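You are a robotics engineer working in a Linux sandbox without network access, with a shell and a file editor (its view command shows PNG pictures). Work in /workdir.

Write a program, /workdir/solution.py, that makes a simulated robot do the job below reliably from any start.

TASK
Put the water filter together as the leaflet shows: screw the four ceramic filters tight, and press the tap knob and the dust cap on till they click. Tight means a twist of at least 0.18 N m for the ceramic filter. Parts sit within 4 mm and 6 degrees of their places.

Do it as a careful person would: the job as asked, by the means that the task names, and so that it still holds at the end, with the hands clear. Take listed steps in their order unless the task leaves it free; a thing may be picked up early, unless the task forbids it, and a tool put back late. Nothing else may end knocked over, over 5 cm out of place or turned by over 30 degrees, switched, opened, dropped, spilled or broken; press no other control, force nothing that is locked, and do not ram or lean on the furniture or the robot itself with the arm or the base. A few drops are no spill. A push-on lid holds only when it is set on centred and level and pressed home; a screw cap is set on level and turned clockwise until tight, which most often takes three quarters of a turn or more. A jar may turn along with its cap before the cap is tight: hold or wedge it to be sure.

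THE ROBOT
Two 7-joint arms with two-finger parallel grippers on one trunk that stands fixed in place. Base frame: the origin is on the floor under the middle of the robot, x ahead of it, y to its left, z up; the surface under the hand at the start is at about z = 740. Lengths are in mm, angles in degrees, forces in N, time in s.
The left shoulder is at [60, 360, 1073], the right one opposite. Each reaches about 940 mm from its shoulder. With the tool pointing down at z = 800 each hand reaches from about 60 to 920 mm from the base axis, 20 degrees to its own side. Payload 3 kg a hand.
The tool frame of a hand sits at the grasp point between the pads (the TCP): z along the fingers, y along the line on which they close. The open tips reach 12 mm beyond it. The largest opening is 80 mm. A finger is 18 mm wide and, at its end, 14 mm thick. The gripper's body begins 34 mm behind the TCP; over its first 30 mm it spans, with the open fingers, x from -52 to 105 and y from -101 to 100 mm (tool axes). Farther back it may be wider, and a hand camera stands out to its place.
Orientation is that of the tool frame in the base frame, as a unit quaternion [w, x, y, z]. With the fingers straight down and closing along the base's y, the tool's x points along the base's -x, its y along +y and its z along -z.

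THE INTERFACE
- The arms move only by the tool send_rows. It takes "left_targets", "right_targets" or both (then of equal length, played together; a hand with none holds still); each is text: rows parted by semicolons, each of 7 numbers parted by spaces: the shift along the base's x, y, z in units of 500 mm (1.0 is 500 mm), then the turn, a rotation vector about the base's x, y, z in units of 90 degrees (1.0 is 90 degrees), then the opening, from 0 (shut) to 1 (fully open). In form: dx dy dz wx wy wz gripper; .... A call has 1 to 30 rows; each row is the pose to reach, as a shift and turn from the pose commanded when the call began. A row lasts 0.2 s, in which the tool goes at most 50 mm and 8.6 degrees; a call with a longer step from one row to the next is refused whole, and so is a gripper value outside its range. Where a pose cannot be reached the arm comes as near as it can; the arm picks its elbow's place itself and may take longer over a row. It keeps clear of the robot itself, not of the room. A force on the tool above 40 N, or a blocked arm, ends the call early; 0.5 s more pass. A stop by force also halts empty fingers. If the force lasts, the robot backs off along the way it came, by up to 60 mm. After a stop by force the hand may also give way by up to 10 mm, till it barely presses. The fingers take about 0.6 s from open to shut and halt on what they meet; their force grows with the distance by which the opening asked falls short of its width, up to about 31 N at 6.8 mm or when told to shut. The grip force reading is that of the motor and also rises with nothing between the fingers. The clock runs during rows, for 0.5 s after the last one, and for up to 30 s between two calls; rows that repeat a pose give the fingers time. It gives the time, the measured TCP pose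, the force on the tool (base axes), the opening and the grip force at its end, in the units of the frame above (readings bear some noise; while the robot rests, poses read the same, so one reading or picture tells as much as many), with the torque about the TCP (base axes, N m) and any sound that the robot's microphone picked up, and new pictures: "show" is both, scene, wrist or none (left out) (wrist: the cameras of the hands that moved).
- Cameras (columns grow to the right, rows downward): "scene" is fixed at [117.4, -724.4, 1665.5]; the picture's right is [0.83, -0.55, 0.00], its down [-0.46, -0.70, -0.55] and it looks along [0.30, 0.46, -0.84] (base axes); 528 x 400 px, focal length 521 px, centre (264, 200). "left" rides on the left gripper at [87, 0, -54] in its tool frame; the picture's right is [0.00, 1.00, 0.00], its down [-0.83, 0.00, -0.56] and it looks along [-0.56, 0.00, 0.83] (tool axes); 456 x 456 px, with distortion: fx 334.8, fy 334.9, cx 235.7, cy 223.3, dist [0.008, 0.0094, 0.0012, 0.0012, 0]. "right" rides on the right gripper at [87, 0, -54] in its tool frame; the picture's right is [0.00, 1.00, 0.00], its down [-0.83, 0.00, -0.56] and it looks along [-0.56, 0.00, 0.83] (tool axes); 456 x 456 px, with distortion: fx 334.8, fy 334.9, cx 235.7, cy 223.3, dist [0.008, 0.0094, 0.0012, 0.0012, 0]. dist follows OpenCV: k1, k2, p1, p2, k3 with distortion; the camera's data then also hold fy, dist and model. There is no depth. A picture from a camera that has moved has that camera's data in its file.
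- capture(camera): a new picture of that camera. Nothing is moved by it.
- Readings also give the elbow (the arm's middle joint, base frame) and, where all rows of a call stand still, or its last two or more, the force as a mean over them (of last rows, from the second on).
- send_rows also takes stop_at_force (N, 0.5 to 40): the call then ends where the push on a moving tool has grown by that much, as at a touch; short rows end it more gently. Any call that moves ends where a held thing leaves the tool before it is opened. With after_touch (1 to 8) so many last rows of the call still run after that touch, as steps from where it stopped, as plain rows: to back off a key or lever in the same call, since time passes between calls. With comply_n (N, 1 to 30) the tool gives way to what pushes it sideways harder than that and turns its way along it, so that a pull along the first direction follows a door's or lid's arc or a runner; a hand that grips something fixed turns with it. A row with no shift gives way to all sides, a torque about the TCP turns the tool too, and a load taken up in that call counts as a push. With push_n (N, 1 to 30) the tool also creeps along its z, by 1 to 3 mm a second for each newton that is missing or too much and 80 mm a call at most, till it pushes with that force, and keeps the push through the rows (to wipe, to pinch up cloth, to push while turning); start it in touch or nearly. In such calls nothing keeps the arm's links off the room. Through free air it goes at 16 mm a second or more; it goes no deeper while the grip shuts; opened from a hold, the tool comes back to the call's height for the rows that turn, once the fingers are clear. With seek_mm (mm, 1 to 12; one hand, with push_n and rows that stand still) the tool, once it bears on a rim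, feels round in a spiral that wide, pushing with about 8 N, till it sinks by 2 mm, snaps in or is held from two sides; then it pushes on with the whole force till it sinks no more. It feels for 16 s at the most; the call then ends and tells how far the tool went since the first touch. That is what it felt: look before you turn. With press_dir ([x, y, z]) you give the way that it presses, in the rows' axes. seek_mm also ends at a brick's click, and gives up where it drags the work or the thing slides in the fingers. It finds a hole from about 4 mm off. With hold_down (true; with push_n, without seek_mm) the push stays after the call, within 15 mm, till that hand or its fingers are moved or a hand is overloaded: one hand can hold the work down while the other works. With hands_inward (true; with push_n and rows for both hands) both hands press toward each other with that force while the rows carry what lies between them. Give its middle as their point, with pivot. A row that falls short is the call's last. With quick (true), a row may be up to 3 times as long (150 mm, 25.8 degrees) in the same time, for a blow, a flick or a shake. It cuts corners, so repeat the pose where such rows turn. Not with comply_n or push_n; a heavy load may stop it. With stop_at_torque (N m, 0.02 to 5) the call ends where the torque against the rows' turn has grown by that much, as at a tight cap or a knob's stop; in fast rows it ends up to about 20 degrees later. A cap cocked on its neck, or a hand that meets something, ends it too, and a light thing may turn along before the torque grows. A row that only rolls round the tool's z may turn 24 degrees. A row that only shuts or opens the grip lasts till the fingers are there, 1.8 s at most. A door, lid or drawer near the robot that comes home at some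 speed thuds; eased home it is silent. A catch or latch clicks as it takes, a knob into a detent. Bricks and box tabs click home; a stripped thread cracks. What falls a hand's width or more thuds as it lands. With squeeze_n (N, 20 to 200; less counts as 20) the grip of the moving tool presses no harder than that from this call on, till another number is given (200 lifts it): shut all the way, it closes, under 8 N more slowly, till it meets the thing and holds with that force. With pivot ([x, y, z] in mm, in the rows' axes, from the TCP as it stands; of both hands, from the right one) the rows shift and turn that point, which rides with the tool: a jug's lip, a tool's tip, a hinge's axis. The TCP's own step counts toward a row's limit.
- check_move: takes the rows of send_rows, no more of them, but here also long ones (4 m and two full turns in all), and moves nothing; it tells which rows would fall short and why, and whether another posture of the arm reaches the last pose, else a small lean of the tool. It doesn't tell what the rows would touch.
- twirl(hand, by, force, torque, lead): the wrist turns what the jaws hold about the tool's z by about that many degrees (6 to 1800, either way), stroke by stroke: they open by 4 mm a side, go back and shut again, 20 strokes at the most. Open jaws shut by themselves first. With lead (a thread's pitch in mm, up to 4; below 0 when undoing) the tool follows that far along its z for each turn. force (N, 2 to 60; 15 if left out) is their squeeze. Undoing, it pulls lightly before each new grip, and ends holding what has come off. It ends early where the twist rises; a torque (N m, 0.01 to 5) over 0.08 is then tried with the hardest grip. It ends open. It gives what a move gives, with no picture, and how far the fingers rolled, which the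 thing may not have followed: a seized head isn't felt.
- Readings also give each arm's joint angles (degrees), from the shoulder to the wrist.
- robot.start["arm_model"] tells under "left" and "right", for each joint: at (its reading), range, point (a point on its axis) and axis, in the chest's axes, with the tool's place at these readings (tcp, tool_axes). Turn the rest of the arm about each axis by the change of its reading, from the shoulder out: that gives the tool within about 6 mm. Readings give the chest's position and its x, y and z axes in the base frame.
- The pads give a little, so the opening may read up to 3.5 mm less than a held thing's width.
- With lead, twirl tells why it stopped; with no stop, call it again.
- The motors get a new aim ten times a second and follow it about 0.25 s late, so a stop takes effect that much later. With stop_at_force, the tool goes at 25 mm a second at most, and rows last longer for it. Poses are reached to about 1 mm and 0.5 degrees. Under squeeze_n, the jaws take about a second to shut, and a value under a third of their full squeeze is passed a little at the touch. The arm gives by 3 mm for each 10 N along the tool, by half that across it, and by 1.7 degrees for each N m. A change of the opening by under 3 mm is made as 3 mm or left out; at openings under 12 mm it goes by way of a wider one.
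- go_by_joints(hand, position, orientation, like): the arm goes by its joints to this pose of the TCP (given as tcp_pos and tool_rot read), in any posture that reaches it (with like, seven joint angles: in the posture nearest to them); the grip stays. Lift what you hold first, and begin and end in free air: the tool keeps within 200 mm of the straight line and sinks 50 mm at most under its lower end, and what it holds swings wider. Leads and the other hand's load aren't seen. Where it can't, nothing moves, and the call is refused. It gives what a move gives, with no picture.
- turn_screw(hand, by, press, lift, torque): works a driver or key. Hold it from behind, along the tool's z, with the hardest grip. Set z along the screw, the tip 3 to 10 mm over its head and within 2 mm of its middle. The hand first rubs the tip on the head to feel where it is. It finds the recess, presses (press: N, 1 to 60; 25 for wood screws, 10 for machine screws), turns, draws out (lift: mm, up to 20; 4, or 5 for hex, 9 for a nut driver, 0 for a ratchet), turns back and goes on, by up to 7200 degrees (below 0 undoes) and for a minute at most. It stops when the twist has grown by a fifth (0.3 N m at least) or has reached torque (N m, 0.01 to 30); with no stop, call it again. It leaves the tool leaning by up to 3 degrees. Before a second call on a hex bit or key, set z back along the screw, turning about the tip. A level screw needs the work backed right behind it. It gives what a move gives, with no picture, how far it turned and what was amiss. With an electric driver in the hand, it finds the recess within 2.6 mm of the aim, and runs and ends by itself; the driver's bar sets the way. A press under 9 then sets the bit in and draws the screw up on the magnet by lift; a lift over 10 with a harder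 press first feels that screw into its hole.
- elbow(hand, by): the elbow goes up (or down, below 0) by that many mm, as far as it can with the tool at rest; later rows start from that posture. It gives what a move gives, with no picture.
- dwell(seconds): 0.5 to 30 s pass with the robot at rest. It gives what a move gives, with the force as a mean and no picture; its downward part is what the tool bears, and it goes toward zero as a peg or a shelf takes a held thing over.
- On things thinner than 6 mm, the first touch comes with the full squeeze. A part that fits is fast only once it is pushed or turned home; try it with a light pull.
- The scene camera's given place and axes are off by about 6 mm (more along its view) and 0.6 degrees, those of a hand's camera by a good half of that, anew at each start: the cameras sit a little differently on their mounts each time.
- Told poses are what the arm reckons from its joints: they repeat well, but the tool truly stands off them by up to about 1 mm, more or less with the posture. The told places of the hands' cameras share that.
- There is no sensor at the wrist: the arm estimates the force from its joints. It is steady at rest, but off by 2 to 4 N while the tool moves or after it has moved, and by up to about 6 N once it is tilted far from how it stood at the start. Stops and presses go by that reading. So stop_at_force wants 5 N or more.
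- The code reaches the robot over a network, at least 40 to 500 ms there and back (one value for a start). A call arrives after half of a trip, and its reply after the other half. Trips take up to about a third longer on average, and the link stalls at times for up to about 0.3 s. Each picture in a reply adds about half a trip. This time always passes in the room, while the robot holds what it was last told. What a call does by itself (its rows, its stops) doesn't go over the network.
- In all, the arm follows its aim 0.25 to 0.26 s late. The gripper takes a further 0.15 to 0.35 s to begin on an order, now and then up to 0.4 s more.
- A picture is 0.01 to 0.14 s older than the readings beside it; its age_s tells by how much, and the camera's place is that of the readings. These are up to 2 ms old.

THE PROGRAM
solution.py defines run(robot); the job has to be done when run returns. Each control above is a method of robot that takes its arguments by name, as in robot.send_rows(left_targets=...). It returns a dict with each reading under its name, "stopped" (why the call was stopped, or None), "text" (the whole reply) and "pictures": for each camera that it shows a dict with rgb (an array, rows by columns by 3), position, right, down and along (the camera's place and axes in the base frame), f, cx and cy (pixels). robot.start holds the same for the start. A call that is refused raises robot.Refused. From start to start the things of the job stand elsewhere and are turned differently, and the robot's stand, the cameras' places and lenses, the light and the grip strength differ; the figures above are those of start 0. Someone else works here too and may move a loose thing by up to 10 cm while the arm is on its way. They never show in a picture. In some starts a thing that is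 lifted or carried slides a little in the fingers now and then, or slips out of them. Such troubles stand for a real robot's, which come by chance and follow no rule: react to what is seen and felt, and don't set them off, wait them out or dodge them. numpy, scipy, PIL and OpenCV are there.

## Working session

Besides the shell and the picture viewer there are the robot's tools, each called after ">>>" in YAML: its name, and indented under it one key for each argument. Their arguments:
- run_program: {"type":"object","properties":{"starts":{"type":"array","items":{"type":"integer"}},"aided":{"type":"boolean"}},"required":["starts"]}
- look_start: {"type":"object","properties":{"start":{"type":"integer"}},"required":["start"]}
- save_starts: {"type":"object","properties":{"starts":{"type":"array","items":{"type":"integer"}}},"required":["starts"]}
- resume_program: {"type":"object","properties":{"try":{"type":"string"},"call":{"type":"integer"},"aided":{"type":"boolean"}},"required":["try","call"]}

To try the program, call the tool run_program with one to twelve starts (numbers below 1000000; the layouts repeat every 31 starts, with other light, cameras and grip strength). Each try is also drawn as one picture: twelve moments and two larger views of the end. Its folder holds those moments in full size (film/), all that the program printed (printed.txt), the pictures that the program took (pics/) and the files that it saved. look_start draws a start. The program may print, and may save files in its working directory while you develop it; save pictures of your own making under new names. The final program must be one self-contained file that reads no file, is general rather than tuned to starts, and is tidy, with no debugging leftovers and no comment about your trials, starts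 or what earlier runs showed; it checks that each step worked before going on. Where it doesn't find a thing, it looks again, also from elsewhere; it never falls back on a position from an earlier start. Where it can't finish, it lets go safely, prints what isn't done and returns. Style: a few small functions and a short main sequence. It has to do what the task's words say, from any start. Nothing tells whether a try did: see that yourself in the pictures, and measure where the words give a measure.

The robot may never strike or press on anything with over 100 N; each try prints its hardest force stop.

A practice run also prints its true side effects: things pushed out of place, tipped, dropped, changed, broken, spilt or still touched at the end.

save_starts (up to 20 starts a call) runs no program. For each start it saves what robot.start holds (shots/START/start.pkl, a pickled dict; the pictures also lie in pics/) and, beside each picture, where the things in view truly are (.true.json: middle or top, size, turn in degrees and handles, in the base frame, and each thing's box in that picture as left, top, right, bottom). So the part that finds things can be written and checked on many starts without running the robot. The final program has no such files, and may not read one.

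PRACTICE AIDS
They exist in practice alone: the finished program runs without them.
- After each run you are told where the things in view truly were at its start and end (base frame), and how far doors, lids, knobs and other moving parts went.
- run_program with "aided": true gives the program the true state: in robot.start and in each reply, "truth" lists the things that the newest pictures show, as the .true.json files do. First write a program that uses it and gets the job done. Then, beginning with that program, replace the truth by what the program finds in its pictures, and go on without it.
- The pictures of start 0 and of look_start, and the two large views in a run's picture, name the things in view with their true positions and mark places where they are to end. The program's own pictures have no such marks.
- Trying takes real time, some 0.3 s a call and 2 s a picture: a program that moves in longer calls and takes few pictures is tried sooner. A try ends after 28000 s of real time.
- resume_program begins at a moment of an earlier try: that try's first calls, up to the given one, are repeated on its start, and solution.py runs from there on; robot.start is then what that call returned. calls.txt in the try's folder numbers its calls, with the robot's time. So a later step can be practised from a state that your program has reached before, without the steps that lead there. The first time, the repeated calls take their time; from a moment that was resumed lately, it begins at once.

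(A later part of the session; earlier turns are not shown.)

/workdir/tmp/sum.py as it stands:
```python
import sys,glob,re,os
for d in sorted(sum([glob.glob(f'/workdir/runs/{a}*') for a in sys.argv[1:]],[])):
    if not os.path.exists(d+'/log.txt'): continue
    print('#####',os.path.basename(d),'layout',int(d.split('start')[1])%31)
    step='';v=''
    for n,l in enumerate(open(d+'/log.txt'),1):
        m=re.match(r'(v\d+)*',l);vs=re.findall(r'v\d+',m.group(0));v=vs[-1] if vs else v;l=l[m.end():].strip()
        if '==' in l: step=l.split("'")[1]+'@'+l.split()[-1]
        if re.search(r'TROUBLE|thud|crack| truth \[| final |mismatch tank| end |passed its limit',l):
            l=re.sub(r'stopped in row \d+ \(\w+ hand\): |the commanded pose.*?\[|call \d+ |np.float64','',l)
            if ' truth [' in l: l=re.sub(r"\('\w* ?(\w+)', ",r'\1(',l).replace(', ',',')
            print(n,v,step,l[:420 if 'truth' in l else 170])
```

>>> run_program:
  starts: [159,169,170,171,172,175]
  aided: true

```text
start 159: the program ran to its end; ended at 2287 s after 1008 calls; force stops 0; side effects: none; picture: runs/035_start159/film.png
truly, at the start (base frame, mm): steel filter tank middle [472.0, 20.0, 819.0], turned -90.0 degrees; black cartridge middle [512.0, -505.0, 760.0], turned -180.0 degrees; beige cartridge middle [273.0, -323.0, 789.0], turned 63.0 degrees; blue filter plate middle [602.0, 252.0, 769.0], turned 129.0 degrees; red rubber washer middle [480.0, -177.0, 753.0], turned 16.0 degrees; red rubber washer middle [282.0, -513.0, 744.0], turned 69.0 degrees; red rubber washer middle [369.0, -100.0, 753.0], turned 1.0 degrees; red rubber washer middle [412.0, -413.0, 753.0], turned -44.0 degrees; clear upper tank middle [433.0, 502.0, 796.0],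 turned -107.0 degrees; blue filter lid middle [342.0, 310.0, 762.0], turned -90.0 degrees; white filler cup middle [252.0, 179.0, 762.0], turned -2.0 degrees; yellow felt plug middle [276.0, 426.0, 766.0], turned -57.0 degrees; red tap knob middle [573.0, -140.0, 762.0], turned 56.0 degrees; ceramic filter middle [511.0, -101.0, 768.0], turned 8.0 degrees; ceramic filter middle [253.0, -116.0, 767.0], turned 11.0 degrees; ceramic filter middle [418.0, -229.0, 768.0], turned 30.0 degrees
truly, at the end (base frame, mm): steel filter tank middle [477.0, 20.0, 819.0], turned -90.0 degrees; blue filter plate middle [497.0, 20.0, 902.0], turned 90.0 degrees; red rubber washer middle [526.0, -10.0, 897.0], turned 99.0 degrees; red rubber washer middle [467.0, -10.0, 897.0], turned -1.0 degrees; red rubber washer middle [527.0, 51.0, 897.0], turned 15.0 degrees; clear upper tank middle [497.0, 20.0, 942.0], turned 164.0 degrees; blue filter lid middle [497.0, 22.0, 997.0], turned -119.0 degrees; white filler cup middle [496.0, 22.0, 1010.0], turned -63.0 degrees; yellow felt plug middle [496.0, 21.0, 1018.0], turned 150.0 degrees; red tap knob middle [397.0, 21.0, 831.0], turned 176.0 degrees; ceramic filter middle [527.0, -10.0, 941.0], turned -118.0 degrees; ceramic filter middle [527.0, 50.0, 941.0], turned -120.0 degrees; ceramic filter middle [467.0, -10.0, 941.0], turned -85.0 degrees; ceramic filter middle [467.0, 50.0, 941.0], turned -98.0 degrees; black dust cap middle [496.0, 22.0, 1034.0], turned -67.0 degrees; green painted board middle [431.0, 20.0, 744.0], turned -90.0 degrees
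Trouble: the washer is not where it was
Trouble: the washer does not sit as it should
Trouble: the fingers did not get hold of the washer
Trouble: the filter slipped
Trouble: the filter slipped
The water filter is put together.

start 169: the program ran to its end; ended at 1120 s after 574 calls; force stops 0; side effects: none; picture: runs/035_start169/film.png
truly, at the start (base frame, mm): steel filter tank middle [472.0, 70.0, 819.0], turned -90.0 degrees; black cartridge middle [257.0, -333.0, 789.0], turned -74.0 degrees; beige cartridge middle [327.0, 49.0, 789.0], turned 120.0 degrees; blue filter plate middle [609.0, 261.0, 769.0], turned -81.0 degrees; red rubber washer middle [409.0, -78.0, 753.0], turned 101.0 degrees; red rubber washer middle [319.0, -413.0, 744.0], turned -172.0 degrees; red rubber washer middle [555.0, -103.0, 753.0], turned -35.0 degrees; red rubber washer middle [268.0, -255.0, 753.0], turned -28.0 degrees; clear upper tank middle [534.0, 550.0, 796.0], turned 28.0 degrees; blue filter lid middle [342.0, 360.0, 762.0], turned -90.0 degrees; white filler cup middle [463.0, 208.0, 762.0], turned 58.0 degrees; yellow felt plug middle [475.0, 323.0, 766.0], turned -10.0 degrees; red tap knob middle [535.0, -40.0, 762.0], turned -121.0 degrees; ceramic filter middle [391.0, 183.0, 767.0], turned 93.0 degrees; ceramic filter middle [463.0, -343.0, 767.0], turned -5.0 degrees; ceramic filter middle [527.0, -359.0, 767.0], turned -151.0 degrees
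truly, at the end (base frame, mm): steel filter tank middle [472.0, 70.0, 819.0], turned -90.0 degrees; blue filter plate middle [490.0, 72.0, 902.0], turned -92.0 degrees; red rubber washer middle [461.0, 102.0, 897.0], turned 115.0 degrees; red rubber washer middle [474.0, 27.0, 907.0], turned 22.0 degrees; red rubber washer middle [521.0, 102.0, 897.0], turned -21.0 degrees; red rubber washer middle [468.0, 36.0, 907.0], turned 25.0 degrees; clear upper tank middle [534.0, 550.0, 796.0], turned 28.0 degrees; blue filter lid middle [342.0, 360.0, 762.0], turned -90.0 degrees; white filler cup middle [463.0, 208.0, 762.0], turned 58.0 degrees; yellow felt plug middle [475.0, 323.0, 766.0], turned -10.0 degrees; red tap knob middle [392.0, 71.0, 831.0], turned 148.0 degrees; ceramic filter middle [391.0, 184.0, 768.0], turned 93.0 degrees; ceramic filter middle [465.0, -343.0, 768.0], turned -5.0 degrees; ceramic filter middle [529.0, -358.0, 768.0], turned -151.0 degrees; ceramic filter middle [452.0, -229.0, 768.0], turned -37.0 degrees; black dust cap middle [320.0, -169.0, 759.0], turned 8.0 degrees
Trouble: the black does not sit as it should
Trouble: the washer does not sit as it should
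Trouble: the washer slipped
Trouble: the washer is not where it was
Trouble: no washer was found
Trouble: the washer is not where it was
Trouble: no washer was found
Trouble: no washer was found
Trouble: no washer was found
Not done: the step 'mount' kept failing; washer not mounted; washer not mounted; filter not mounted; filter not mounted; filter not mounted; filter not mounted; clear not mounted; lid not mounted; cup not mounted; plug not mounted; cap not mounted

start 170: the program ran to its end; ended at 1546 s after 854 calls; force stops 0; side effects: none; picture: runs/035_start170/film.png
truly, at the start (base frame, mm): steel filter tank middle [522.0, 70.0, 819.0], turned -90.0 degrees; black cartridge middle [500.0, -112.0, 789.0], turned 57.0 degrees; beige cartridge middle [537.0, -450.0, 780.0], turned 176.0 degrees; blue filter plate middle [568.0, 260.0, 769.0], turned -90.0 degrees; red rubber washer middle [296.0, 88.0, 751.0], turned 123.0 degrees; red rubber washer middle [646.0, -253.0, 753.0], turned 8.0 degrees; red rubber washer middle [430.0, -457.0, 744.0], turned 172.0 degrees; red rubber washer middle [354.0, -159.0, 753.0], turned 148.0 degrees; clear upper tank middle [621.0, 458.0, 798.0], turned -134.0 degrees; blue filter lid middle [392.0, 360.0, 762.0], turned -90.0 degrees; white filler cup middle [333.0, -25.0, 762.0], turned -108.0 degrees; yellow felt plug middle [400.0, 526.0, 766.0], turned 58.0 degrees; red tap knob middle [578.0, -282.0, 762.0], turned 69.0 degrees; ceramic filter middle [423.0, -44.0, 768.0], turned -108.0 degrees; ceramic filter middle [530.0, -411.0, 759.0], turned 89.0 degrees; ceramic filter middle [589.0, -343.0, 768.0], turned -17.0 degrees
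truly, at the end (base frame, mm): steel filter tank middle [557.0, 0.0, 819.0], turned -88.0 degrees; blue filter plate middle [575.0, 1.0, 902.0], turned -178.0 degrees; red rubber washer middle [545.0, -30.0, 897.0], turned 26.0 degrees; red rubber washer middle [604.0, 33.0, 897.0], turned 40.0 degrees; red rubber washer middle [606.0, -28.0, 897.0], turned -121.0 degrees; red rubber washer middle [544.0, 30.0, 897.0], turned 168.0 degrees; clear upper tank middle [574.0, 2.0, 942.0], turned 153.0 degrees; blue filter lid middle [573.0, 2.0, 997.0], turned 152.0 degrees; white filler cup middle [574.0, 2.0, 1010.0], turned -119.0 degrees; yellow felt plug middle [574.0, 1.0, 1018.0], turned -92.0 degrees; red tap knob middle [476.0, -2.0, 831.0], turned -146.0 degrees; ceramic filter middle [546.0, -30.0, 941.0], turned -93.0 degrees; ceramic filter middle [606.0, -28.0, 941.0], turned -39.0 degrees; ceramic filter middle [604.0, 32.0, 941.0], turned -111.0 degrees; ceramic filter middle [544.0, 30.0, 941.0], turned -78.0 degrees; black dust cap middle [574.0, 2.0, 1034.0], turned -75.0 degrees
Trouble: the knob does not sit as it should
The water filter is put together.

start 171: the program ran to its end; ended at 1155 s after 502 calls; force stops 0; side effects: wf carbon on the floor; picture: runs/035_start171/film.png
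truly, at the start (base frame, mm): steel filter tank middle [522.0, 20.0, 819.0], turned -90.0 degrees; black cartridge middle [317.0, 42.0, 789.0], turned -55.0 degrees; beige cartridge middle [305.0, -195.0, 789.0], turned 161.0 degrees; blue filter plate middle [583.0, 192.0, 769.0], turned 2.0 degrees; red rubber washer middle [532.0, -161.0, 753.0], turned 86.0 degrees; red rubber washer middle [315.0, -365.0, 753.0], turned 162.0 degrees; red rubber washer middle [325.0, -65.0, 753.0], turned -16.0 degrees; red rubber washer middle [423.0, -178.0, 753.0], turned 123.0 degrees; clear upper tank middle [505.0, 492.0, 797.0], turned -177.0 degrees; blue filter lid middle [392.0, 310.0, 762.0], turned -90.0 degrees; white filler cup middle [411.0, 184.0, 762.0], turned -157.0 degrees; yellow felt plug middle [333.0, 508.0, 757.0], turned -39.0 degrees; red tap knob middle [355.0, -476.0, 753.0], turned 109.0 degrees; ceramic filter middle [388.0, -298.0, 768.0], turned -5.0 degrees; ceramic filter middle [538.0, -250.0, 768.0], turned -13.0 degrees; ceramic filter middle [489.0, -493.0, 759.0], turned -146.0 degrees
truly, at the end (base frame, mm): steel filter tank middle [479.0, -59.0, 819.0], turned -91.0 degrees; black cartridge middle [416.0, 133.0, 20.0], turned 34.0 degrees; blue filter plate middle [583.0, 192.0, 769.0], turned 2.0 degrees; red rubber washer middle [315.0, -365.0, 753.0], turned 162.0 degrees; red rubber washer middle [325.0, -65.0, 753.0], turned -16.0 degrees; red rubber washer middle [423.0, -178.0, 753.0], turned 123.0 degrees; clear upper tank middle [505.0, 493.0, 797.0], turned -177.0 degrees; blue filter lid middle [392.0, 310.0, 762.0], turned -90.0 degrees; white filler cup middle [411.0, 184.0, 762.0], turned -157.0 degrees; yellow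 felt plug middle [333.0, 508.0, 757.0], turned -39.0 degrees; red tap knob middle [399.0, -58.0, 831.0], turned -94.0 degrees; ceramic filter middle [388.0, -298.0, 768.0], turned -5.0 degrees; ceramic filter middle [538.0, -250.0, 768.0], turned -13.0 degrees; ceramic filter middle [489.0, -493.0, 759.0], turned -146.0 degrees; ceramic filter middle [469.0, -255.0, 768.0], turned 116.0 degrees; black dust cap middle [445.0, -510.0, 750.0], turned 135.0 degrees
Trouble: the knob does not sit as it should
Trouble: the black slipped
Trouble: the black is not where it was
Trouble: the black could not be gripped where it was
Trouble: the black is not where it was
Trouble: the black is not where it was
Trouble: the black is not where it was
Trouble: the black is not where it was
Trouble: the black is not where it was
Not done: the step 'mount' kept failing; black not mounted; plate not mounted; washer not mounted; washer not mounted; washer not mounted; washer not mounted; filter not mounted; filter not mounted; filter not mounted; filter not mounted; clear not mounted; lid not mounted; cup not mounted; plug not mounted; cap not mounted

start 172: the program ran to its end; ended at 1727 s after 836 calls; force stops 0; side effects: none; picture: runs/035_start172/film.png
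truly, at the start (base frame, mm): steel filter tank middle [572.0, 20.0, 819.0], turned -90.0 degrees; black cartridge middle [389.0, -154.0, 789.0], turned -165.0 degrees; beige cartridge middle [483.0, -239.0, 789.0], turned 99.0 degrees; blue filter plate middle [661.0, 210.0, 769.0], turned 9.0 degrees; red rubber washer middle [523.0, -100.0, 753.0], turned -66.0 degrees; red rubber washer middle [343.0, -252.0, 750.0], turned -32.0 degrees; red rubber washer middle [593.0, -162.0, 753.0], turned 129.0 degrees; red rubber washer middle [451.0, -506.0, 744.0], turned 77.0 degrees; clear upper tank middle [618.0, 504.0, 796.0], turned 172.0 degrees; blue filter lid middle [419.0, 389.0, 762.0], turned -11.0 degrees; white filler cup middle [411.0, 90.0, 762.0], turned 146.0 degrees; yellow felt plug middle [364.0, 167.0, 766.0], turned -93.0 degrees; red tap knob middle [557.0, -468.0, 753.0], turned 126.0 degrees; ceramic filter middle [369.0, -58.0, 767.0], turned -145.0 degrees; ceramic filter middle [653.0, -91.0, 767.0], turned -85.0 degrees; ceramic filter middle [387.0, -315.0, 767.0], turned 72.0 degrees
truly, at the end (base frame, mm): steel filter tank middle [572.0, 19.0, 819.0], turned -95.0 degrees; blue filter plate middle [590.0, 17.0, 902.0], turned -6.0 degrees; red rubber washer middle [556.0, -9.0, 897.0], turned -70.0 degrees; red rubber washer middle [616.0, -15.0, 897.0], turned 96.0 degrees; clear upper tank middle [590.0, 17.0, 942.0], turned 76.0 degrees; blue filter lid middle [590.0, 17.0, 997.0], turned -122.0 degrees; white filler cup middle [589.0, 17.0, 1010.0], turned 154.0 degrees; yellow felt plug middle [589.0, 17.0, 1018.0], turned 169.0 degrees; red tap knob middle [492.0, 25.0, 831.0], turned 146.0 degrees; ceramic filter middle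 [557.0, -9.0, 941.0], turned -105.0 degrees; ceramic filter middle [616.0, -16.0, 941.0], turned 110.0 degrees; ceramic filter middle [623.0, 44.0, 941.0], turned -111.0 degrees; ceramic filter middle [563.0, 50.0, 941.0], turned -142.0 degrees; black dust cap middle [589.0, 17.0, 1034.0], turned 122.0 degrees; green painted board middle [530.0, 21.0, 744.0], turned -90.0 degrees
Trouble: the fingers did not get hold of the washer
The water filter is put together.

start 175: the program ran to its end; ended at 1665 s after 867 calls; force stops 0; side effects: none; picture: runs/035_start175/film.png
truly, at the start (base frame, mm): steel filter tank middle [523.0, -30.0, 819.0], turned -90.0 degrees; black cartridge middle [341.0, -193.0, 789.0], turned -23.0 degrees; beige cartridge middle [366.0, -36.0, 789.0], turned 149.0 degrees; blue filter plate middle [636.0, 146.0, 769.0], turned -179.0 degrees; red rubber washer middle [370.0, -126.0, 753.0], turned -54.0 degrees; red rubber washer middle [508.0, -351.0, 753.0], turned -22.0 degrees; red rubber washer middle [326.0, -486.0, 753.0], turned -46.0 degrees; red rubber washer middle [302.0, -379.0, 753.0], turned 90.0 degrees; clear upper tank middle [617.0, 409.0, 796.0], turned -51.0 degrees; blue filter lid middle [370.0, 204.0, 762.0], turned -89.0 degrees; white filler cup middle [355.0, 44.0, 762.0], turned -56.0 degrees; yellow felt plug middle [425.0, 379.0, 766.0], turned -52.0 degrees; red tap knob middle [454.0, -245.0, 762.0], turned 11.0 degrees; ceramic filter middle [593.0, -175.0, 767.0], turned 98.0 degrees; ceramic filter middle [459.0, -437.0, 767.0], turned -156.0 degrees; ceramic filter middle [388.0, -303.0, 767.0], turned -74.0 degrees
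truly, at the end (base frame, mm): steel filter tank middle [522.0, -31.0, 819.0], turned -92.0 degrees; blue filter plate middle [538.0, -32.0, 902.0], turned 177.0 degrees; red rubber washer middle [570.0, -4.0, 897.0], turned -56.0 degrees; red rubber washer middle [507.0, -59.0, 897.0], turned 30.0 degrees; red rubber washer middle [567.0, -62.0, 897.0], turned -170.0 degrees; clear upper tank middle [539.0, -31.0, 942.0], turned -99.0 degrees; blue filter lid middle [539.0, -31.0, 997.0], turned 164.0 degrees; white filler cup middle [540.0, -32.0, 1010.0], turned -42.0 degrees; yellow felt plug middle [540.0, -32.0, 1018.0], turned -172.0 degrees; red tap knob middle [442.0, -28.0, 831.0], turned -149.0 degrees; ceramic filter middle [567.0, -63.0, 941.0], turned -168.0 degrees; ceramic filter middle [510.0, 0.0, 941.0], turned -128.0 degrees; ceramic filter middle [507.0, -60.0, 941.0], turned -128.0 degrees; ceramic filter middle [570.0, -3.0, 941.0], turned -168.0 degrees; black dust cap middle [540.0, -32.0, 1034.0], turned 71.0 degrees; green painted board middle [480.0, -30.0, 744.0], turned -90.0 degrees
Trouble: the fingers did not get hold of the washer
Trouble: the left arm finds no free way
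Trouble: the left arm finds no free way
The water filter is put together.
```

```bash
cd /workdir; python tmp/sum.py 035 | grep -v ' truth \['
```

```text
##### 035_start159 layout 4
117 v69 washer@243 161 TROUBLE the washer is not where it was
158 v80 washer@262 181 TROUBLE the washer does not sit as it should
181 v93 washer@361 204 TROUBLE the fingers did not get hold of the washer
215 v111 filter@408 224 TROUBLE the filter slipped
341 v155 filter@711 316 TROUBLE the filter slipped
464 v216 centre@997 397 mismatch tank 0.6 [-1.  -1.1 -0.4 -0.   0.  -0.2]
465 v216 centre@997 397 final [('lter tank', 477, 20, 819, -90), ('ter plate', 497, 20, 902, 90), ('pper tank', 497, 20, 942, 164), ('ilter lid', 497, 22, 997, -119), ('iller cup', 496, 22, 
466 v216 centre@997 397 end 1006
##### 035_start169 layout 14
68 v46 black@144 117 TROUBLE the black does not sit as it should
161 v84 washer@276 160 TROUBLE the washer does not sit as it should
178 v93 washer@343 176 TROUBLE the washer slipped
183 v98 washer@377 189 TROUBLE the washer is not where it was
187 v112 washer@423 214 TROUBLE no washer was found
193 v127 washer@460 239 TROUBLE the washer is not where it was
197 v141 washer@498 265 TROUBLE no washer was found
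201 v155 washer@534 287 TROUBLE no washer was found
205 v169 washer@569 307 TROUBLE no washer was found
206 v169 washer@569 308 end 573
##### 035_start170 layout 15
32 v32 knob@52 104 TROUBLE the knob does not sit as it should
395 v184 centre@845 265 mismatch tank 0.69 [ 0.6 -1.1 -1.2  0.   0.  -0.1]
396 v184 centre@845 265 final [('lter tank', 557, 0, 819, -88), ('ter plate', 575, 1, 902, -178), ('pper tank', 574, 2, 942, 153), ('ilter lid', 573, 2, 997, 152), ('iller cup', 574, 2, 1010
397 v184 centre@845 265 end 854
##### 035_start171 layout 16
22 v28 knob@52 107 TROUBLE the knob does not sit as it should
79 v50 black@192 135 TROUBLE the black slipped
80 v50 black@192 135   send_rows {} |  ['heard: thud'] [2.1, 0.1, 0.8] [316.1  42.1 870.2]
86 v65 black@235 189 TROUBLE the black is not where it was
90 v69 black@255 224 TROUBLE the black could not be gripped where it was
96 v84 black@303 274 TROUBLE the black is not where it was
102 v99 black@349 325 TROUBLE the black is not where it was
108 v114 black@395 372 TROUBLE the black is not where it was
114 v129 black@434 441 TROUBLE the black is not where it was
120 v144 black@486 504 TROUBLE the black is not where it was
121 v144 black@486 505 end 501
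##### 035_start172 layout 17
91 v58 washer@192 131 TROUBLE the fingers did not get hold of the washer
373 v175 centre@810 269 mismatch tank 0.66 [-1.3 -1.  -1.9  0.  -0.   0.2]
376 v179 centre@810 274 mismatch tank 0.66 [ 0.5 -0.3 -1.4  0.   0.   0.5]
377 v179 centre@810 274 final [('lter tank', 572, 19, 819, -95), ('ter plate', 590, 17, 902, -6), ('pper tank', 590, 17, 942, 76), ('ilter lid', 590, 17, 997, -122), ('iller cup', 589, 17, 1
378 v179 centre@810 274 end 836
##### 035_start175 layout 20
99 v60 washer@207 135 TROUBLE the fingers did not get hold of the washer
187 v96 filter@384 207 TROUBLE the left arm finds no free way
232 v111 filter@491 253 TROUBLE the left arm finds no free way
386 v181 centre@829 342 mismatch tank 0.7 [ 0.1 -1.5 -0.9  0.  -0.   0.2]
389 v185 centre@829 348 mismatch tank 0.7 [-0.2 -0.5 -0.8  0.   0.   0. ]
390 v185 centre@829 348 final [('lter tank', 522, -31, 819, -92), ('ter plate', 538, -32, 902, 177), ('pper tank', 539, -31, 942, -99), ('ilter lid', 539, -31, 997, 164), ('iller cup', 540, 
391 v185 centre@829 348 end 855
```

```bash
cd /workdir; ls runs | tail -6; sed -n 56,70p runs/035_start169/log.txt | cut -c1-200; echo ...; sed -n 100,184p runs/035_start169/log.txt | grep -v truth-est | sed -E 's/stopped in row ([0-9]+) \(\w+ hand\): the force on the tool changed by as much as was asked; the comma?n?/row \1/' | cut -c1-170
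```

```text
035_start159
035_start169
035_start170
035_start171
035_start172
035_start175
 115 gripped 17.3 18 [-0.2  0.  -0.3]
v42 115 grasp black 0.66 [ 0.3  0.5  0.5 -0.3  0.   0.1] opening 17.3
 115      truth-est [ 1.6  0.1 -0.9] tilt 0 2
 115 put 1.75 True [488. 102. 799.] [  18.   10.    9.  116.   10.   75. -155.]
v43 116 grasp black 0.63 [-0.1  0.2 -0.6 -0.   0.   0. ] opening 17.3
 116      truth-est [ 1.4  0.6 -1.8] tilt 2 0
 116 base tank 0.57 [ 0.4 -0.3  0.2 -0.   0.  -1. ]
v44 116 grasp black 0.59 [ 0.7 -0.3  1.6  0.  -0.  -0. ] opening 17.3
 116      truth-est [ 1.5  0.2 -0. ] tilt 2 0
 117 base tank 0.58 [-0.6  0.1 -0.3 -0.   0.  -0.9]
 117 down [ 0.3  0.5  0.6  0.1 -0.  -0. ] 4.8
v45v46 117 inspect black 0.62 [-7.7 -0.6  0.5 -0.7  7.6 -0. ]
 117 TROUBLE the black does not sit as it should
v47v48v49v50 121 base tank 0.72 [-0.  -0.  -0.1  0.  -0.   2. ]
 124 == ('black', 'tank', (0, -32, 50)) wall 460 call 183
...
v67 143 grasp washer 0.63 [-0.   0.1  0.  -0.   0.   0. ] opening 28.6
 144 base plate 0.51 [ 2.7 -0.7 -0.7 -0.   0.   0.3]
v68 144 grasp washer 0.62 [-0.1 -0.1 -0.  -0.   0.  -0. ] opening 28.6
 144 base plate 0.53 [ 0.1  0.2 -0.6  0.  -0.   0.4]
 144 down [ 0.  -0.   1.3  0.  -0.1 -0.1] 6.5
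v69v70 145 inspect washer 0.75 [ 0.8  0.1  0.   0.  -0.  -0. ]
 145 == ('washer', 'plate', (-30, 30, 11)) wall 554 call 253
 148 plan washer [407. -78. 753.] 2.0 1.55 right 0.0 [ 19.   8.  19. 148.  -7.  25. -37.]
v71 149 look washer 0.74 0.74 [ 2.2 -0.8 -0.2 -0.  -0.  -0. ]
v72 149 look washer 0.78 0.78 [ 0.1  0.4 -1.  -0.   0.  -0. ]
 149 gripped 28.8 29.8 [0.1 0.  0. ]
v73 149 grasp washer 0.68 [-0.  -0.1 -1.2 -0.  -0.  -0. ] opening 28.8
 149 put 1.04 True [461.  99. 892.] [ 34.  18.  16. 112.  -7.  50. -43.]
v74 150 grasp washer 0.59 [-0.   0.2  0.1 -0.  -0.  -0. ] opening 28.8
 150 base plate 0.59 [ 0.5 -0.3  0.3  0.  -0.   0.3]
v75 151 grasp washer 0.6 [-0.  -0.  -0.1 -0.  -0.  -0. ] opening 28.8
 151 base plate 0.6 [-0.  -0.1  0.1  0.  -0.   0.1]
 151 down [ 0.2 -0.2  0.6 -0.   0.  -0. ] 6.8
v76v77 151 inspect washer 0.75 [ 0.2  0.1 -0.   0.   0.  -0. ]
 151 == ('washer', 'plate', (-30, -30, 11)) wall 592 call 276
 155 plan washer [ 269. -255.  753.] 3.07 2.19 left 0.0 [ 60.  34.  12. 104. -10.  42. -34.]
v78 156 look washer 0.86 0.86 [-1.8  0.1  0.1  0.  -0.   0. ]
v79 156 look washer 0.91 0.91 [ 0.1  0.1  0.2 -0.  -0.   0. ]
 156 gripped 28.6 29.8 [ 0.   0.  -0.1]
v80 156 grasp washer 0.72 [-0.   0.2 -0.5  0.1 -0.   0. ] opening 28.6
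 157 put 0.62 True [462.  39. 892.] [ 31.   3.   8. 133.  -1.  44. -57.]
v81 158 grasp washer 0.74 [-0.  0.  0.  0. -0.  0.] opening 28.6
 158 base plate 0.46 [-1.1 -0.3  0.2  0.  -0.   0.5]
v82 158 grasp washer 0.76 [-0.  0.  0.  0.  0.  0.] opening 28.6
 160 base plate 0.42 [ 0.  -0.  -0.1 -0.   0.  -0.1]
 160   call 297 send_rows {'stop_at_force': 10} | row 10 [] [-0.8, 1.1, 0.0] [459.9  37.6 918.2]
 160 down [-0.7 -0.7 13.7  0.3  0.2  0.2] 0.0
 160   call 300 send_rows {'stop_at_force': 10} | row 5 [] [0.0, 0.1, 0.6] [460.2  38.4 918.5]
 160 down [-0.4 -0.1 14.  -0.2  0.1 -0.3] 0.6
 160   call 303 send_rows {'stop_at_force': 10} | row 5 [] [-3.7, -0.7, -0.1] [461.3  37.1 920.1]
 160 down [ 0.8 -1.3 15.6  0.2 -0.3  0.2] -0.1
 160   call 306 send_rows {'stop_at_force': 10} | row 6 [] [-2.1, -1.8, -0.7] [460.9  39.  919.1]
 160 down [ 0.3  0.6 14.6  0.   0.1  0.2] -0.7
 160   call 309 send_rows {'stop_at_force': 10} | row 6 [] [-0.4, 0.1, 0.0] [460.   39.5 918. ]
 160 down [-0.6  1.1 13.5  0.1  0.  -0.2] 0.0
 160   call 312 send_rows {'stop_at_force': 10} | row 6 [] [-0.5, 1.3, -0.2] [459.4  38.8 917.4]
 160 down [-1.1  0.4 12.9 -0.  -0.2  0.2] -0.2
 160   call 315 send_rows {'stop_at_force': 10} | row 6 [] [-0.8, -0.6, -0.3] [459.9  37.  917.5]
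 160 down [-0.7 -1.4 13.  -0.1  0.2 -0.2] -0.3
 160   call 318 send_rows {'stop_at_force': 10} | row 6 [] [-1.6, -0.7, -0.8] [461.2  37.1 916.8]
 160 down [ 0.7 -1.3 12.3 -0.  -0.4  0.3] -0.8
 160   call 321 send_rows {'stop_at_force': 10} | row 5 [] [-2.9, -3.2, 0.7] [462.6  37.2 918.7]
 160 down [ 2.  -1.2 14.2 -0.1  0.2 -0.3] 0.7
 160   call 324 send_rows {'stop_at_force': 10} | row 6 [] [-0.4, -0.4, 0.9] [462.5  38.3 917.6]
 160 down [ 1.9 -0.1 13.1  0.   0.1 -0. ] 0.9
 160   call 327 send_rows {'stop_at_force': 10} | row 8 [] [-2.4, -1.8, 2.6] [460.5  40.  914.7]
 160 down [-0.1  1.5 10.2 -0.2  0.1 -0.1] 2.6
v83v84 160 inspect washer 0.24 [-1.3  0.8 13.6  3.5  0.2 -0.1]
 160 TROUBLE the washer does not sit as it should
v85v86v87v88 165 base plate 0.76 [-0.8  3.  -0.2 -0.   0.  -1.6]
 169 == ('washer', 'plate', (-30, -30, 11)) wall 698 call 343
 172 plan washer [ 320. -412.  744.] 13.2 9.53 left 12.0 [ 60.  58.  15.  67.  -8.  47. -32.]
v89 172 look washer 0.9 0.9 [-2.1 -0.2 -0.   0.   0.  -0. ]
v90 172 look washer 0.86 0.8 [0.2 0.4 0.6 0.  0.  0. ]
 172 gripped 27.8 29.8 [-0.3  0.   0.2]
v91 173 grasp washer 0.78 [-0.1  0.1 -0.4 -0.1  0.1  0. ] opening 27.8
 173 put 3.84 True [459.  42. 892.] [  31.    6.    5.  127.   11.   55. -136.]
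v92 174 grasp washer 0.84 [-0.   0.   0.  -0.1  0.   0. ] opening 27.8
 174 base plate 0.53 [-0.4 -0.3  0.1 -0.  -0.   0. ]
v93 175 grasp washer 0.18 [-0.2 -0.  -0.8  0.  -0.  -0. ] opening 27.8
 176 base plate 0.52 [ 0.7 -0.1  0.7  0.  -0.   0.1]
 176   REFUSED send_rows [29.0, 11.0, 7.0, 128.0, 10.0, 49.0, -136.0] -> 0 0 the washer slipped
 176 TROUBLE the washer slipped
v94v95v96v97 181 base plate 0.75 [-1.   0.5 -0.9 -0.   0.  -0.7]
 185 == ('washer', 'plate', (-30, -30, 11)) wall 761 call 377
 187 plan washer [470.  32. 896.] 7.05 1.27 left 0.0 [ 31.   2.   8. 129.  -0.  50. -63.]
v98 189 look washer 0.34 0.4 [-5.9  6.4 12.4 13.8 31.5 -1.1]
 189 TROUBLE the washer is not where it was
v99v100v101v102 195 base plate 0.74 [-0.1 -0.   0.1 -0.  -0.   0. ]
```

```bash
cd /workdir; wc -l src/*.py; cat src/i_steps.py
```

```text
   67 src/a_head.py
  192 src/b_parts.py
  261 src/c_vision.py
   79 src/d_arm.py
  251 src/e_scene.py
  203 src/f_hand.py
   56 src/g_survey.py
  179 src/h_moves.py
  385 src/i_steps.py
 1673 total


# ---------------------------------------------------------------- the steps

SQUEEZED = {"washer": 26.8, "plug": 21}  # the openings to ask for with the soft parts
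BLIND = ("knob", "plate", "lid")  # these hide their seat from the hand that holds them
PROUD = {"knob": 3, "cap": 5, "filter": 6}  # how far these stand out till they are pressed or screwed home
PITCH = 2
FEELERS = [np.zeros(3)] * 2 + [radius * turn(Z, yaw) @ X for radius, step in ((1.5, 60), (3, 40)) for yaw in range(0, 360, step)]


def check_grasp(arm, view):
    """Measures how the held part sits between the fingers. Most likely it has at most slid down a little."""
    part, downward = arm.held, arm.tool @ pose(rotation=turn(Y, heading(-arm.tool[2, [2, 0]])))
    squash = inverse(arm.grasp) @ np.diag([1, (arm.opening + 0.8) / arm.width if part.kind in SQUEEZED else 1, 1, 1]) @ arm.grasp
    seen = Part(part.kind, arm.tool @ arm.grasp @ squash)
    score = refine(seen, [view], arm.scene.things(), downward, seen.T, [0.3, 0.5, 2, 0.3, 0.3, 0.3], [2, 0.7, 6, 2, 10, 1], 8, 0.2)
    log("grasp", part.kind, score, difference(arm.grasp, inverse(arm.tool) @ seen.T @ inverse(squash)).round(1), "opening", arm.opening)
    if score < 0.15 or not arm.gripping:
        raise Trouble(f"the {part.kind} is not in the hand as it should be")
    part.T = seen.T @ inverse(squash)
    arm.grasp = inverse(arm.tool) @ part.T


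def locate(arm, base, views):
    if not arm.scene.locate(base, views, *[arm.held] * bool(arm.held)):
        raise Trouble(f"the {base.kind} is not where it was")


def two_views(arm):
    """A view from here and one from farther back."""
    near = arm.view()
    arm.slide(backed(arm.tool, 45))
    return [near, arm.view()]


def preview(plan, seat):
    """Locates the seat with the empty hand, from where it is going to hover."""
    arm = plan.arm
    put = put_plan(arm, plan.part, plan.grip, plan.width, seat)
    if put and put.final:
        arm.grip(80)
        arm.travel(pose(put.hover * Z) @ put.target @ plan.grip, put.q)
        locate(arm, named(arm.scene, seat.base), two_views(arm))


def take(plan):
    """Grips the part, looking at it again on the way."""
    arm, part, views = plan.arm, plan.part, []
    arm.grip(plan.opening)
    arm.travel(backed(part.T @ plan.grip, plan.look), plan.q)
    for distance in (30, 0):
        views.append(arm.view())
        before = part.T
        score = arm.scene.settle(part, views, snap=False)
        log("look", part.kind, score, grade(part, views[-1:], arm.scene.things(part)), difference(before, part.T).round(1))
        if score < (0.35 if distance else 0.25) or grade(part, views[-1:], arm.scene.things(part)) < 0.17:
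            raise Trouble(f"the {part.kind} is not where it was")
        goal = backed(part.T @ plan.grip, distance)
        arm.land(goal, 10)
        if np.linalg.norm(difference(arm.tool, goal)[:3]) > (3 if abs(part.axis[2]) > 0.6 else 8):
            raise Trouble(f"the hand did not get to the {part.kind}")
    miss = carry(inverse(arm.tool), goal[:3, 3]) * (1, 0, 1)
    if all(arm.grip(SQUEEZED.get(part.kind, 0))["stopped"] for _ in range(4)) or not arm.gripping:
        raise Trouble(f"the fingers did not get hold of the {part.kind}")
    log("gripped", arm.opening, plan.width, miss.round(1))
    arm.scene.loose.remove(part)
    arm.held, arm.grasp, arm.width = part, pose(miss) @ inverse(plan.grip), plan.width


def release(arm):
    """Opens the fingers a little and draws them back."""
    arm.held = None
    arm.ease()
    arm.grip(min(max(arm.opening, arm.width) + 9, 80))
    arm.slide(backed(arm.tool, 45), 10, stop_at_force=20)


def set_down(arm, put):
    """Sets the held part on the mat."""
    part = arm.held
    arm.travel(arm.carrying(put.target, put.hover), put.q)
    with contextlib.suppress(Trouble):
        check_grasp(arm, arm.view())
    arm.land(arm.carrying(put.target, -2), 8)
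    log("down", difference(put.target, part.T).round(1))
    release(arm)
    part.T, part.detours = put.target, part.detours + 1
    arm.scene.loose.append(part)


def lower(arm, target, deep):
    """Lowers the held part to less than deep above the target, feeling round for the way in where it meets a rim."""
    for shift in FEELERS:
        aim = pose(shift) @ target
        arm.slide(arm.carrying(aim, arm.held.T[2, 3] - aim[2, 3]))
        arm.slide(arm.carrying(aim, -1.5), 2, stop_at_force=10)
        log("down", difference(target, arm.held.T).round(1), arm.push)
        if arm.held.T[2, 3] - target[2, 3] < deep:
            return
        arm.slide(moved(arm.tool, 4 * Z))
    raise Trouble(f"the {arm.held.kind} does not go into its seat")


def press(arm, forces=(26,)):
    """Presses down, with one force after the other, till there is a click."""
    for force in forces:
        if not arm.clicked:
            arm.slide(moved(arm.tool, -15 * Z), 1, stop_at_force=force)
            arm.ease()
    return arm.clicked


def poke(arm, part):
    """Presses on the middle of the part's top with the lowest edge of the shut fingers till it clicks."""
    top = carry(part.T, part.shape.height * Z)
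    edge = arm.tool[:3, :3] @ [np.clip(-90 * arm.tool[2, 0], -8, 8), 0, 12]
    arm.grip(0)
    for height in (20, 2):
        arm.slide(pose(top + height * Z - edge, arm.tool[:3, :3]), 10, stop_at_force=10)
    press(arm, (26, 32, 38))
    arm.slide(moved(arm.tool, 20 * Z))
    return arm.clicked


def regrip(arm, position):
    """Opens the fingers, turns them back as far as the wrist allows and shuts them at that position."""
    arm.ease()
    arm.grip(max(38, arm.opening + 9))
    arm.slide(pose(position, arm.tool[:3, :3]))
    arm.roll(-np.clip(SWEEP - arm.leeway, 1, 270), 22)
    arm.grip(0)


def screw(arm, place):
    """Screws the held filter tight, stroke by stroke. The push keeps the plate and the tank from turning along."""
    proud = np.clip(arm.held.T[2, 3] - place[2, 3], 0, PROUD["filter"])
    arm.held, middle, snug = None, arm.tool[:2, 3], False
    for stroke in range(24):
        if not stroke or arm.leeway < 30 or arm.opening > 28:
            regrip(arm, [*middle, place[2, 3] + 78.5 + max(proud, 0)])
        if not 22 < arm.opening < 28:
            return False
        start, (sweep, step, twist) = heading(arm.tool[:, 0]), (28, 1.5, 0.35) if snug else (np.clip(arm.leeway, 10, SWEEP), 9, 0.26)
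        arm.rows(np.zeros((4, 6)), push_n=14)
        stopped = arm.roll(sweep, step, push_n=14, stop_at_torque=twist)["stopped"]
        proud -= PITCH * ((start - heading(arm.tool[:, 0]) + 30) % 360 - 30) / 360
        log("stroke", proud, arm.tool[:3, 3].round(1), arm.opening, arm.q.round())
        if snug and stopped and proud < 1.5:
            arm.rows(np.zeros((4, 6)), push_n=18)
            arm.roll(5, 1.5, push_n=18)
            return True
        snug = bool(stopped)
    return False


def sits(part, place):
    """Whether the part is in that place, if not yet fast."""
    off = part.middle - Part(part.kind, place).middle
    return np.hypot(*off[:2]) < 3.5 and abs(off[2]) < 4 + PROUD.get(part.kind, 0) and angle(part.axis, Z) < 6


def inspect(arm, part, place):
    """Checks by sight that the part has come to rest in its place."""
    score = refine(part, two_views(arm), arm.scene.things(part), pose(part.middle), place, [1.5, 1.5, 0.3, 0.1, 0.1, 2], [3, 3, 6, 8, 8, 3])
    log("inspect", part.kind, score, difference(place, part.T).round(1))
    return score > 0.25 and sits(part, place)


def insert(arm, seat, put):
    """Brings the held part into its seat. Gives its pose there."""
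    part, base = arm.held, named(arm.scene, seat.base)
    relative = inverse(base.T) @ put.target
    arm.travel(arm.carrying(put.target, put.hover), put.q)
    views = []
    for _ in range(2):
        views.append(arm.view())
        check_grasp(arm, views[-1])
        if part.kind not in BLIND:
            locate(arm, base, views)
        arm.slide(arm.carrying(base.T @ relative, seat.entry), 10, stop_at_force=10)
    lower(arm, base.T @ relative, (seat.entry - 6 + PROUD.get(part.kind, 0)) / 2)
    return base.T @ relative


def fasten(arm, place):
    """Makes the held part fast in its place, lets go of it and checks it."""
    scene, part = arm.scene, arm.held
    fast = part.kind in PROUD and (screw(arm, place) if part.kind == "filter" else press(arm))
    release(arm)
    if not fast and (not inspect(arm, part, place) or part.kind == "filter"):
        scene.loose.append(part)
        raise Trouble(f"the {part.kind} does not sit as it should")
    if not fast and part.kind in PROUD and not poke(arm, part):
        scene.flaws.append(f"the {part.kind} did not click")
    part.T = place
    scene.stack.append(part)
    if part.kind == "filter":
        scene.locate(named(scene, "plate"), two_views(arm))


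def shove(arms, parts):
    """Pushes one of the parts into the open."""
    for part, arm in sorted(itertools.product(parts, arms), key=lambda pair: -pair[1].sign * pair[0].middle[1]):
        starts, ends, costs = shoves(arm, part)
        costs, postures = arm.rate(ends, backed(starts, 70), costs)
        if np.isfinite(costs[best := costs.argmin()]):
            log("shove", part.kind, part.middle.round(), costs[best], arm.side, starts[best][:3, 3].round(), ends[best][:3, 3].round())
            arm.other.park()
            arm.grip(0)
            arm.travel(backed(starts[best], 70), postures[best])
            for goal in (starts[best], ends[best]):
                arm.slide(goal, 5, stop_at_force=12)
            return


def mount(arms, seat):
    """Fills the seat, by way of a spot on the mat if the part has to be stood up or gripped anew.
    If the part is hemmed in, its neighbours are set aside first, or it is pushed into the open."""
    scene = arms[0].scene
    for _ in range(5):
        parts, place = [part for part in scene.loose if part.kind == seat.kind], place_of(scene, seat)
        if not parts:
            raise Trouble(f"no {seat.kind} was found")
        plan = choose(arms, [part for part in parts if sits(part, place)] or parts, seat) or choose(arms, blockers(arms, parts, seat), None)
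        if not plan:
            shove(arms, parts)
            raise Trouble(f"the {seat.kind} could not be gripped where it was")
        arm, goal = plan.arm, seat if plan.part.kind == seat.kind else None
        arm.other.park()
        if goal and seat.kind in BLIND:
            preview(plan, seat)
        take(plan)
        arm.clicked = False
        if goal and seat.kind != "plate" and sits(arm.held, place):
            return fasten(arm, place)
        arm.slide(moved(arm.tool, 45 * Z), 10)
        check_grasp(arm, arm.view())
        put = put_plan(arm, arm.held, inverse(arm.grasp), arm.width, goal)
        if not put:
            raise Trouble(f"there is no place for the {arm.held.kind} as it is held")
        log("put", put.cost, put.final, put.target[:3, 3].round(), put.q.round())
        if put.final:
            return fasten(arm, insert(arm, seat, put))
        set_down(arm, put)
    raise Trouble(f"no grip brings the {seat.kind} to its seat")


def mismatch(arm, aims, upper, lower, shift, yaw):
    """Locates the stack by one of its upper parts. Gives how far a lower one is shifted and turned against that."""
    scene, views = arm.scene, look_round(arm, aims)
    if len(views) < len(aims):
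        raise Trouble("the hand cannot look round the stack")
    locate(arm, named(scene, upper), views)
    part = named(scene, lower)
    seen = Part(lower, part.T)
    score = track(seen, views, scene.things(part), named(scene, "tank").T, shift, yaw)
    log("mismatch", lower, score, difference(part.T, seen.T).round(1))
    if score < 0.3:
        raise Trouble(f"the {lower} is not seen in its place")
    return difference(part.T, seen.T)


def skew(arm):
    """How far the tank, told by its knob, is turned against the plate."""
    tank = named(arm.scene, "tank").T
    toward = heading(-tank[:, 0]) + ASIDE[arm.scene.mishaps]
    return mismatch(arm, [(carry(tank, (45, 0, 130)), 280, toward + aside, 66) for aside in (-70, 70)], "plate", "knob", 0, 40)[5]


def overhang(arm):
    """The level shift that would bring the cap over the middle of the tank."""
    aims = [(named(arm.scene, "plate").middle, 400, ASIDE[arm.scene.mishaps] + aside, 38) for aside in (-65, 0, 65)]
    return mismatch(arm, aims, "cup", "tank", 8, 4)[:3] * (1, 1, 0)


def square(arms):
    """Screwing turns the plate a little on the tank. Two fingers between the filters' heads turn it back."""
    arm = min(arms, key=lambda arm: arm.parked)
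    plate, play = named(arm.scene, "plate"), 14.5  # the fingers turn so far before they meet the heads
    arm.grip(59)
    for _ in range(3):
        if abs(degrees := skew(arm)) < 2:
            return
        goals = spun(plate.T @ pose(97 * Z, DOWN), 90)
        goal = goals[arm.go_near(backed(goals, 40), np.zeros(4))]
        arm.slide(goal, 5, stop_at_force=10)
        arm.roll(-degrees - np.copysign(play, degrees), 1.5, stop_at_force=15)
        arm.scene.move_stack(plate, plate.T @ pose(rotation=turn(Z, degrees)))
        arm.roll(np.copysign(play, degrees), 5)
        arm.slide(backed(arm.tool, 40))
    arm.scene.flaws += ["the plate is not square on the tank"] * int(abs(skew(arm)) > 4)


def centre(arms):
    """The play of the joints adds up towards the top. The hand takes the cap back over the middle of the tank."""
    arm, cap = arms[0], named(arms[0].scene, "cap")
    arm.grip(80)
    for _ in range(3):
        if np.linalg.norm(shift := overhang(arm)) < 1.5:
            return
        arm.go_near(spun(cap.T @ pose(60 * Z, DOWN), 30), np.zeros(12))
        locate(arm, named(arm.scene, "cup"), [arm.view()])
        arm.land(pose(carry(cap.T, 17 * Z), arm.tool[:3, :3]), 10)
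        arm.grip(0)
        arm.slide(moved(arm.tool, shift), 1, stop_at_force=8)
        arm.grip(80)
        arm.slide(backed(arm.tool, 45))
    arm.scene.flaws += ["the top is not over the middle of the tank"] * int(np.linalg.norm(overhang(arm)) > 3.5)


# ---------------------------------------------------------------- getting over trouble

def let_go(arm):
    """Sets down what the hand still holds, or else draws it back."""
    part, arm.held = arm.held, None
    arm.grip(arm.asked)
    if not (part and arm.gripping):
        return release(arm)
    arm.held = part
    arm.slide(moved(arm.tool, 45 * Z), 10, stop_at_force=20)
    put = put_plan(arm, part, inverse(arm.grasp), arm.width, None)
    if not put:
        raise Trouble(f"the {part.kind} cannot be set down")
    set_down(arm, put)


def recover(arms, seat):
    """Empties the hands and looks again: first round the place of the trouble and at the stack, then all over the table."""
    scene, hunches = arms[0].scene, [Part(seat.kind, place_of(arms[0].scene, seat))]
    for arm in [arm for arm in arms if not arm.parked]:
        spot = scene.floor(arm.tool[None, :2, 3])[0]
        let_go(arm)
        looker = max(arms, key=lambda arm: arm.sign * spot[1])
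        aims = [(spot, 330, ASIDE[scene.mishaps] + azimuth, elevation) for azimuth, elevation in ((-60, 62), (0, 82), (60, 62))]
        scene.update(look_round(looker, aims + [(scene.stack[-1].middle, 380, ASIDE[scene.mishaps], 65)]), hunches)
    doubtful = [part for part in scene.loose if part.kind == seat.kind]
    if scene.mishaps > 2 or not doubtful:
        views, scene.loose = sweep(arms), [part for part in scene.loose if part not in doubtful]
        scene.update(views, hunches + doubtful)


def persist(arms, step, *arguments):
    """Tries a step several times."""
    scene = arms[0].scene
    for scene.mishaps in range(len(ASIDE)):
        try:
            if scene.mishaps and arguments:
                recover(arms, *arguments)
            return step(arms, *arguments)
        except Trouble as trouble:
            print("Trouble:", trouble)
            log("TROUBLE", trouble)
    raise Trouble(f"the step '{step.__name__}' kept failing")


def withdraw(arms):
    """Lets go of everything and takes the hands away."""
    for arm in sorted(arms, key=lambda arm: arm.parked):
        try:
            if arm.held or not arm.parked:
                let_go(arm)
            arm.park()
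        except Trouble as trouble:
            arm.scene.flaws.append(str(trouble))


def run(robot):
    scene = Scene()
    arms = Arm(robot, "right", scene), Arm(robot, "left", scene)
    arms[0].other, arms[1].other = arms[1], arms[0]
    try:
        persist(arms, survey)
        for seat in SEATS:
            if seat.kind == "clear":
                try:
                    persist(arms, square)
                except Trouble:
                    scene.flaws.append("the plate could not be checked for being square")
            persist(arms, mount, seat)
        persist(arms, centre)
    except Trouble as trouble:
        scene.flaws += [str(trouble)] + [f"{seat.kind} not mounted" for seat in SEATS[max(len(scene.stack) - 1, 0):]]
        withdraw(arms)
    print("Not done: " + "; ".join(scene.flaws) if scene.flaws else "The water filter is put together.")
```

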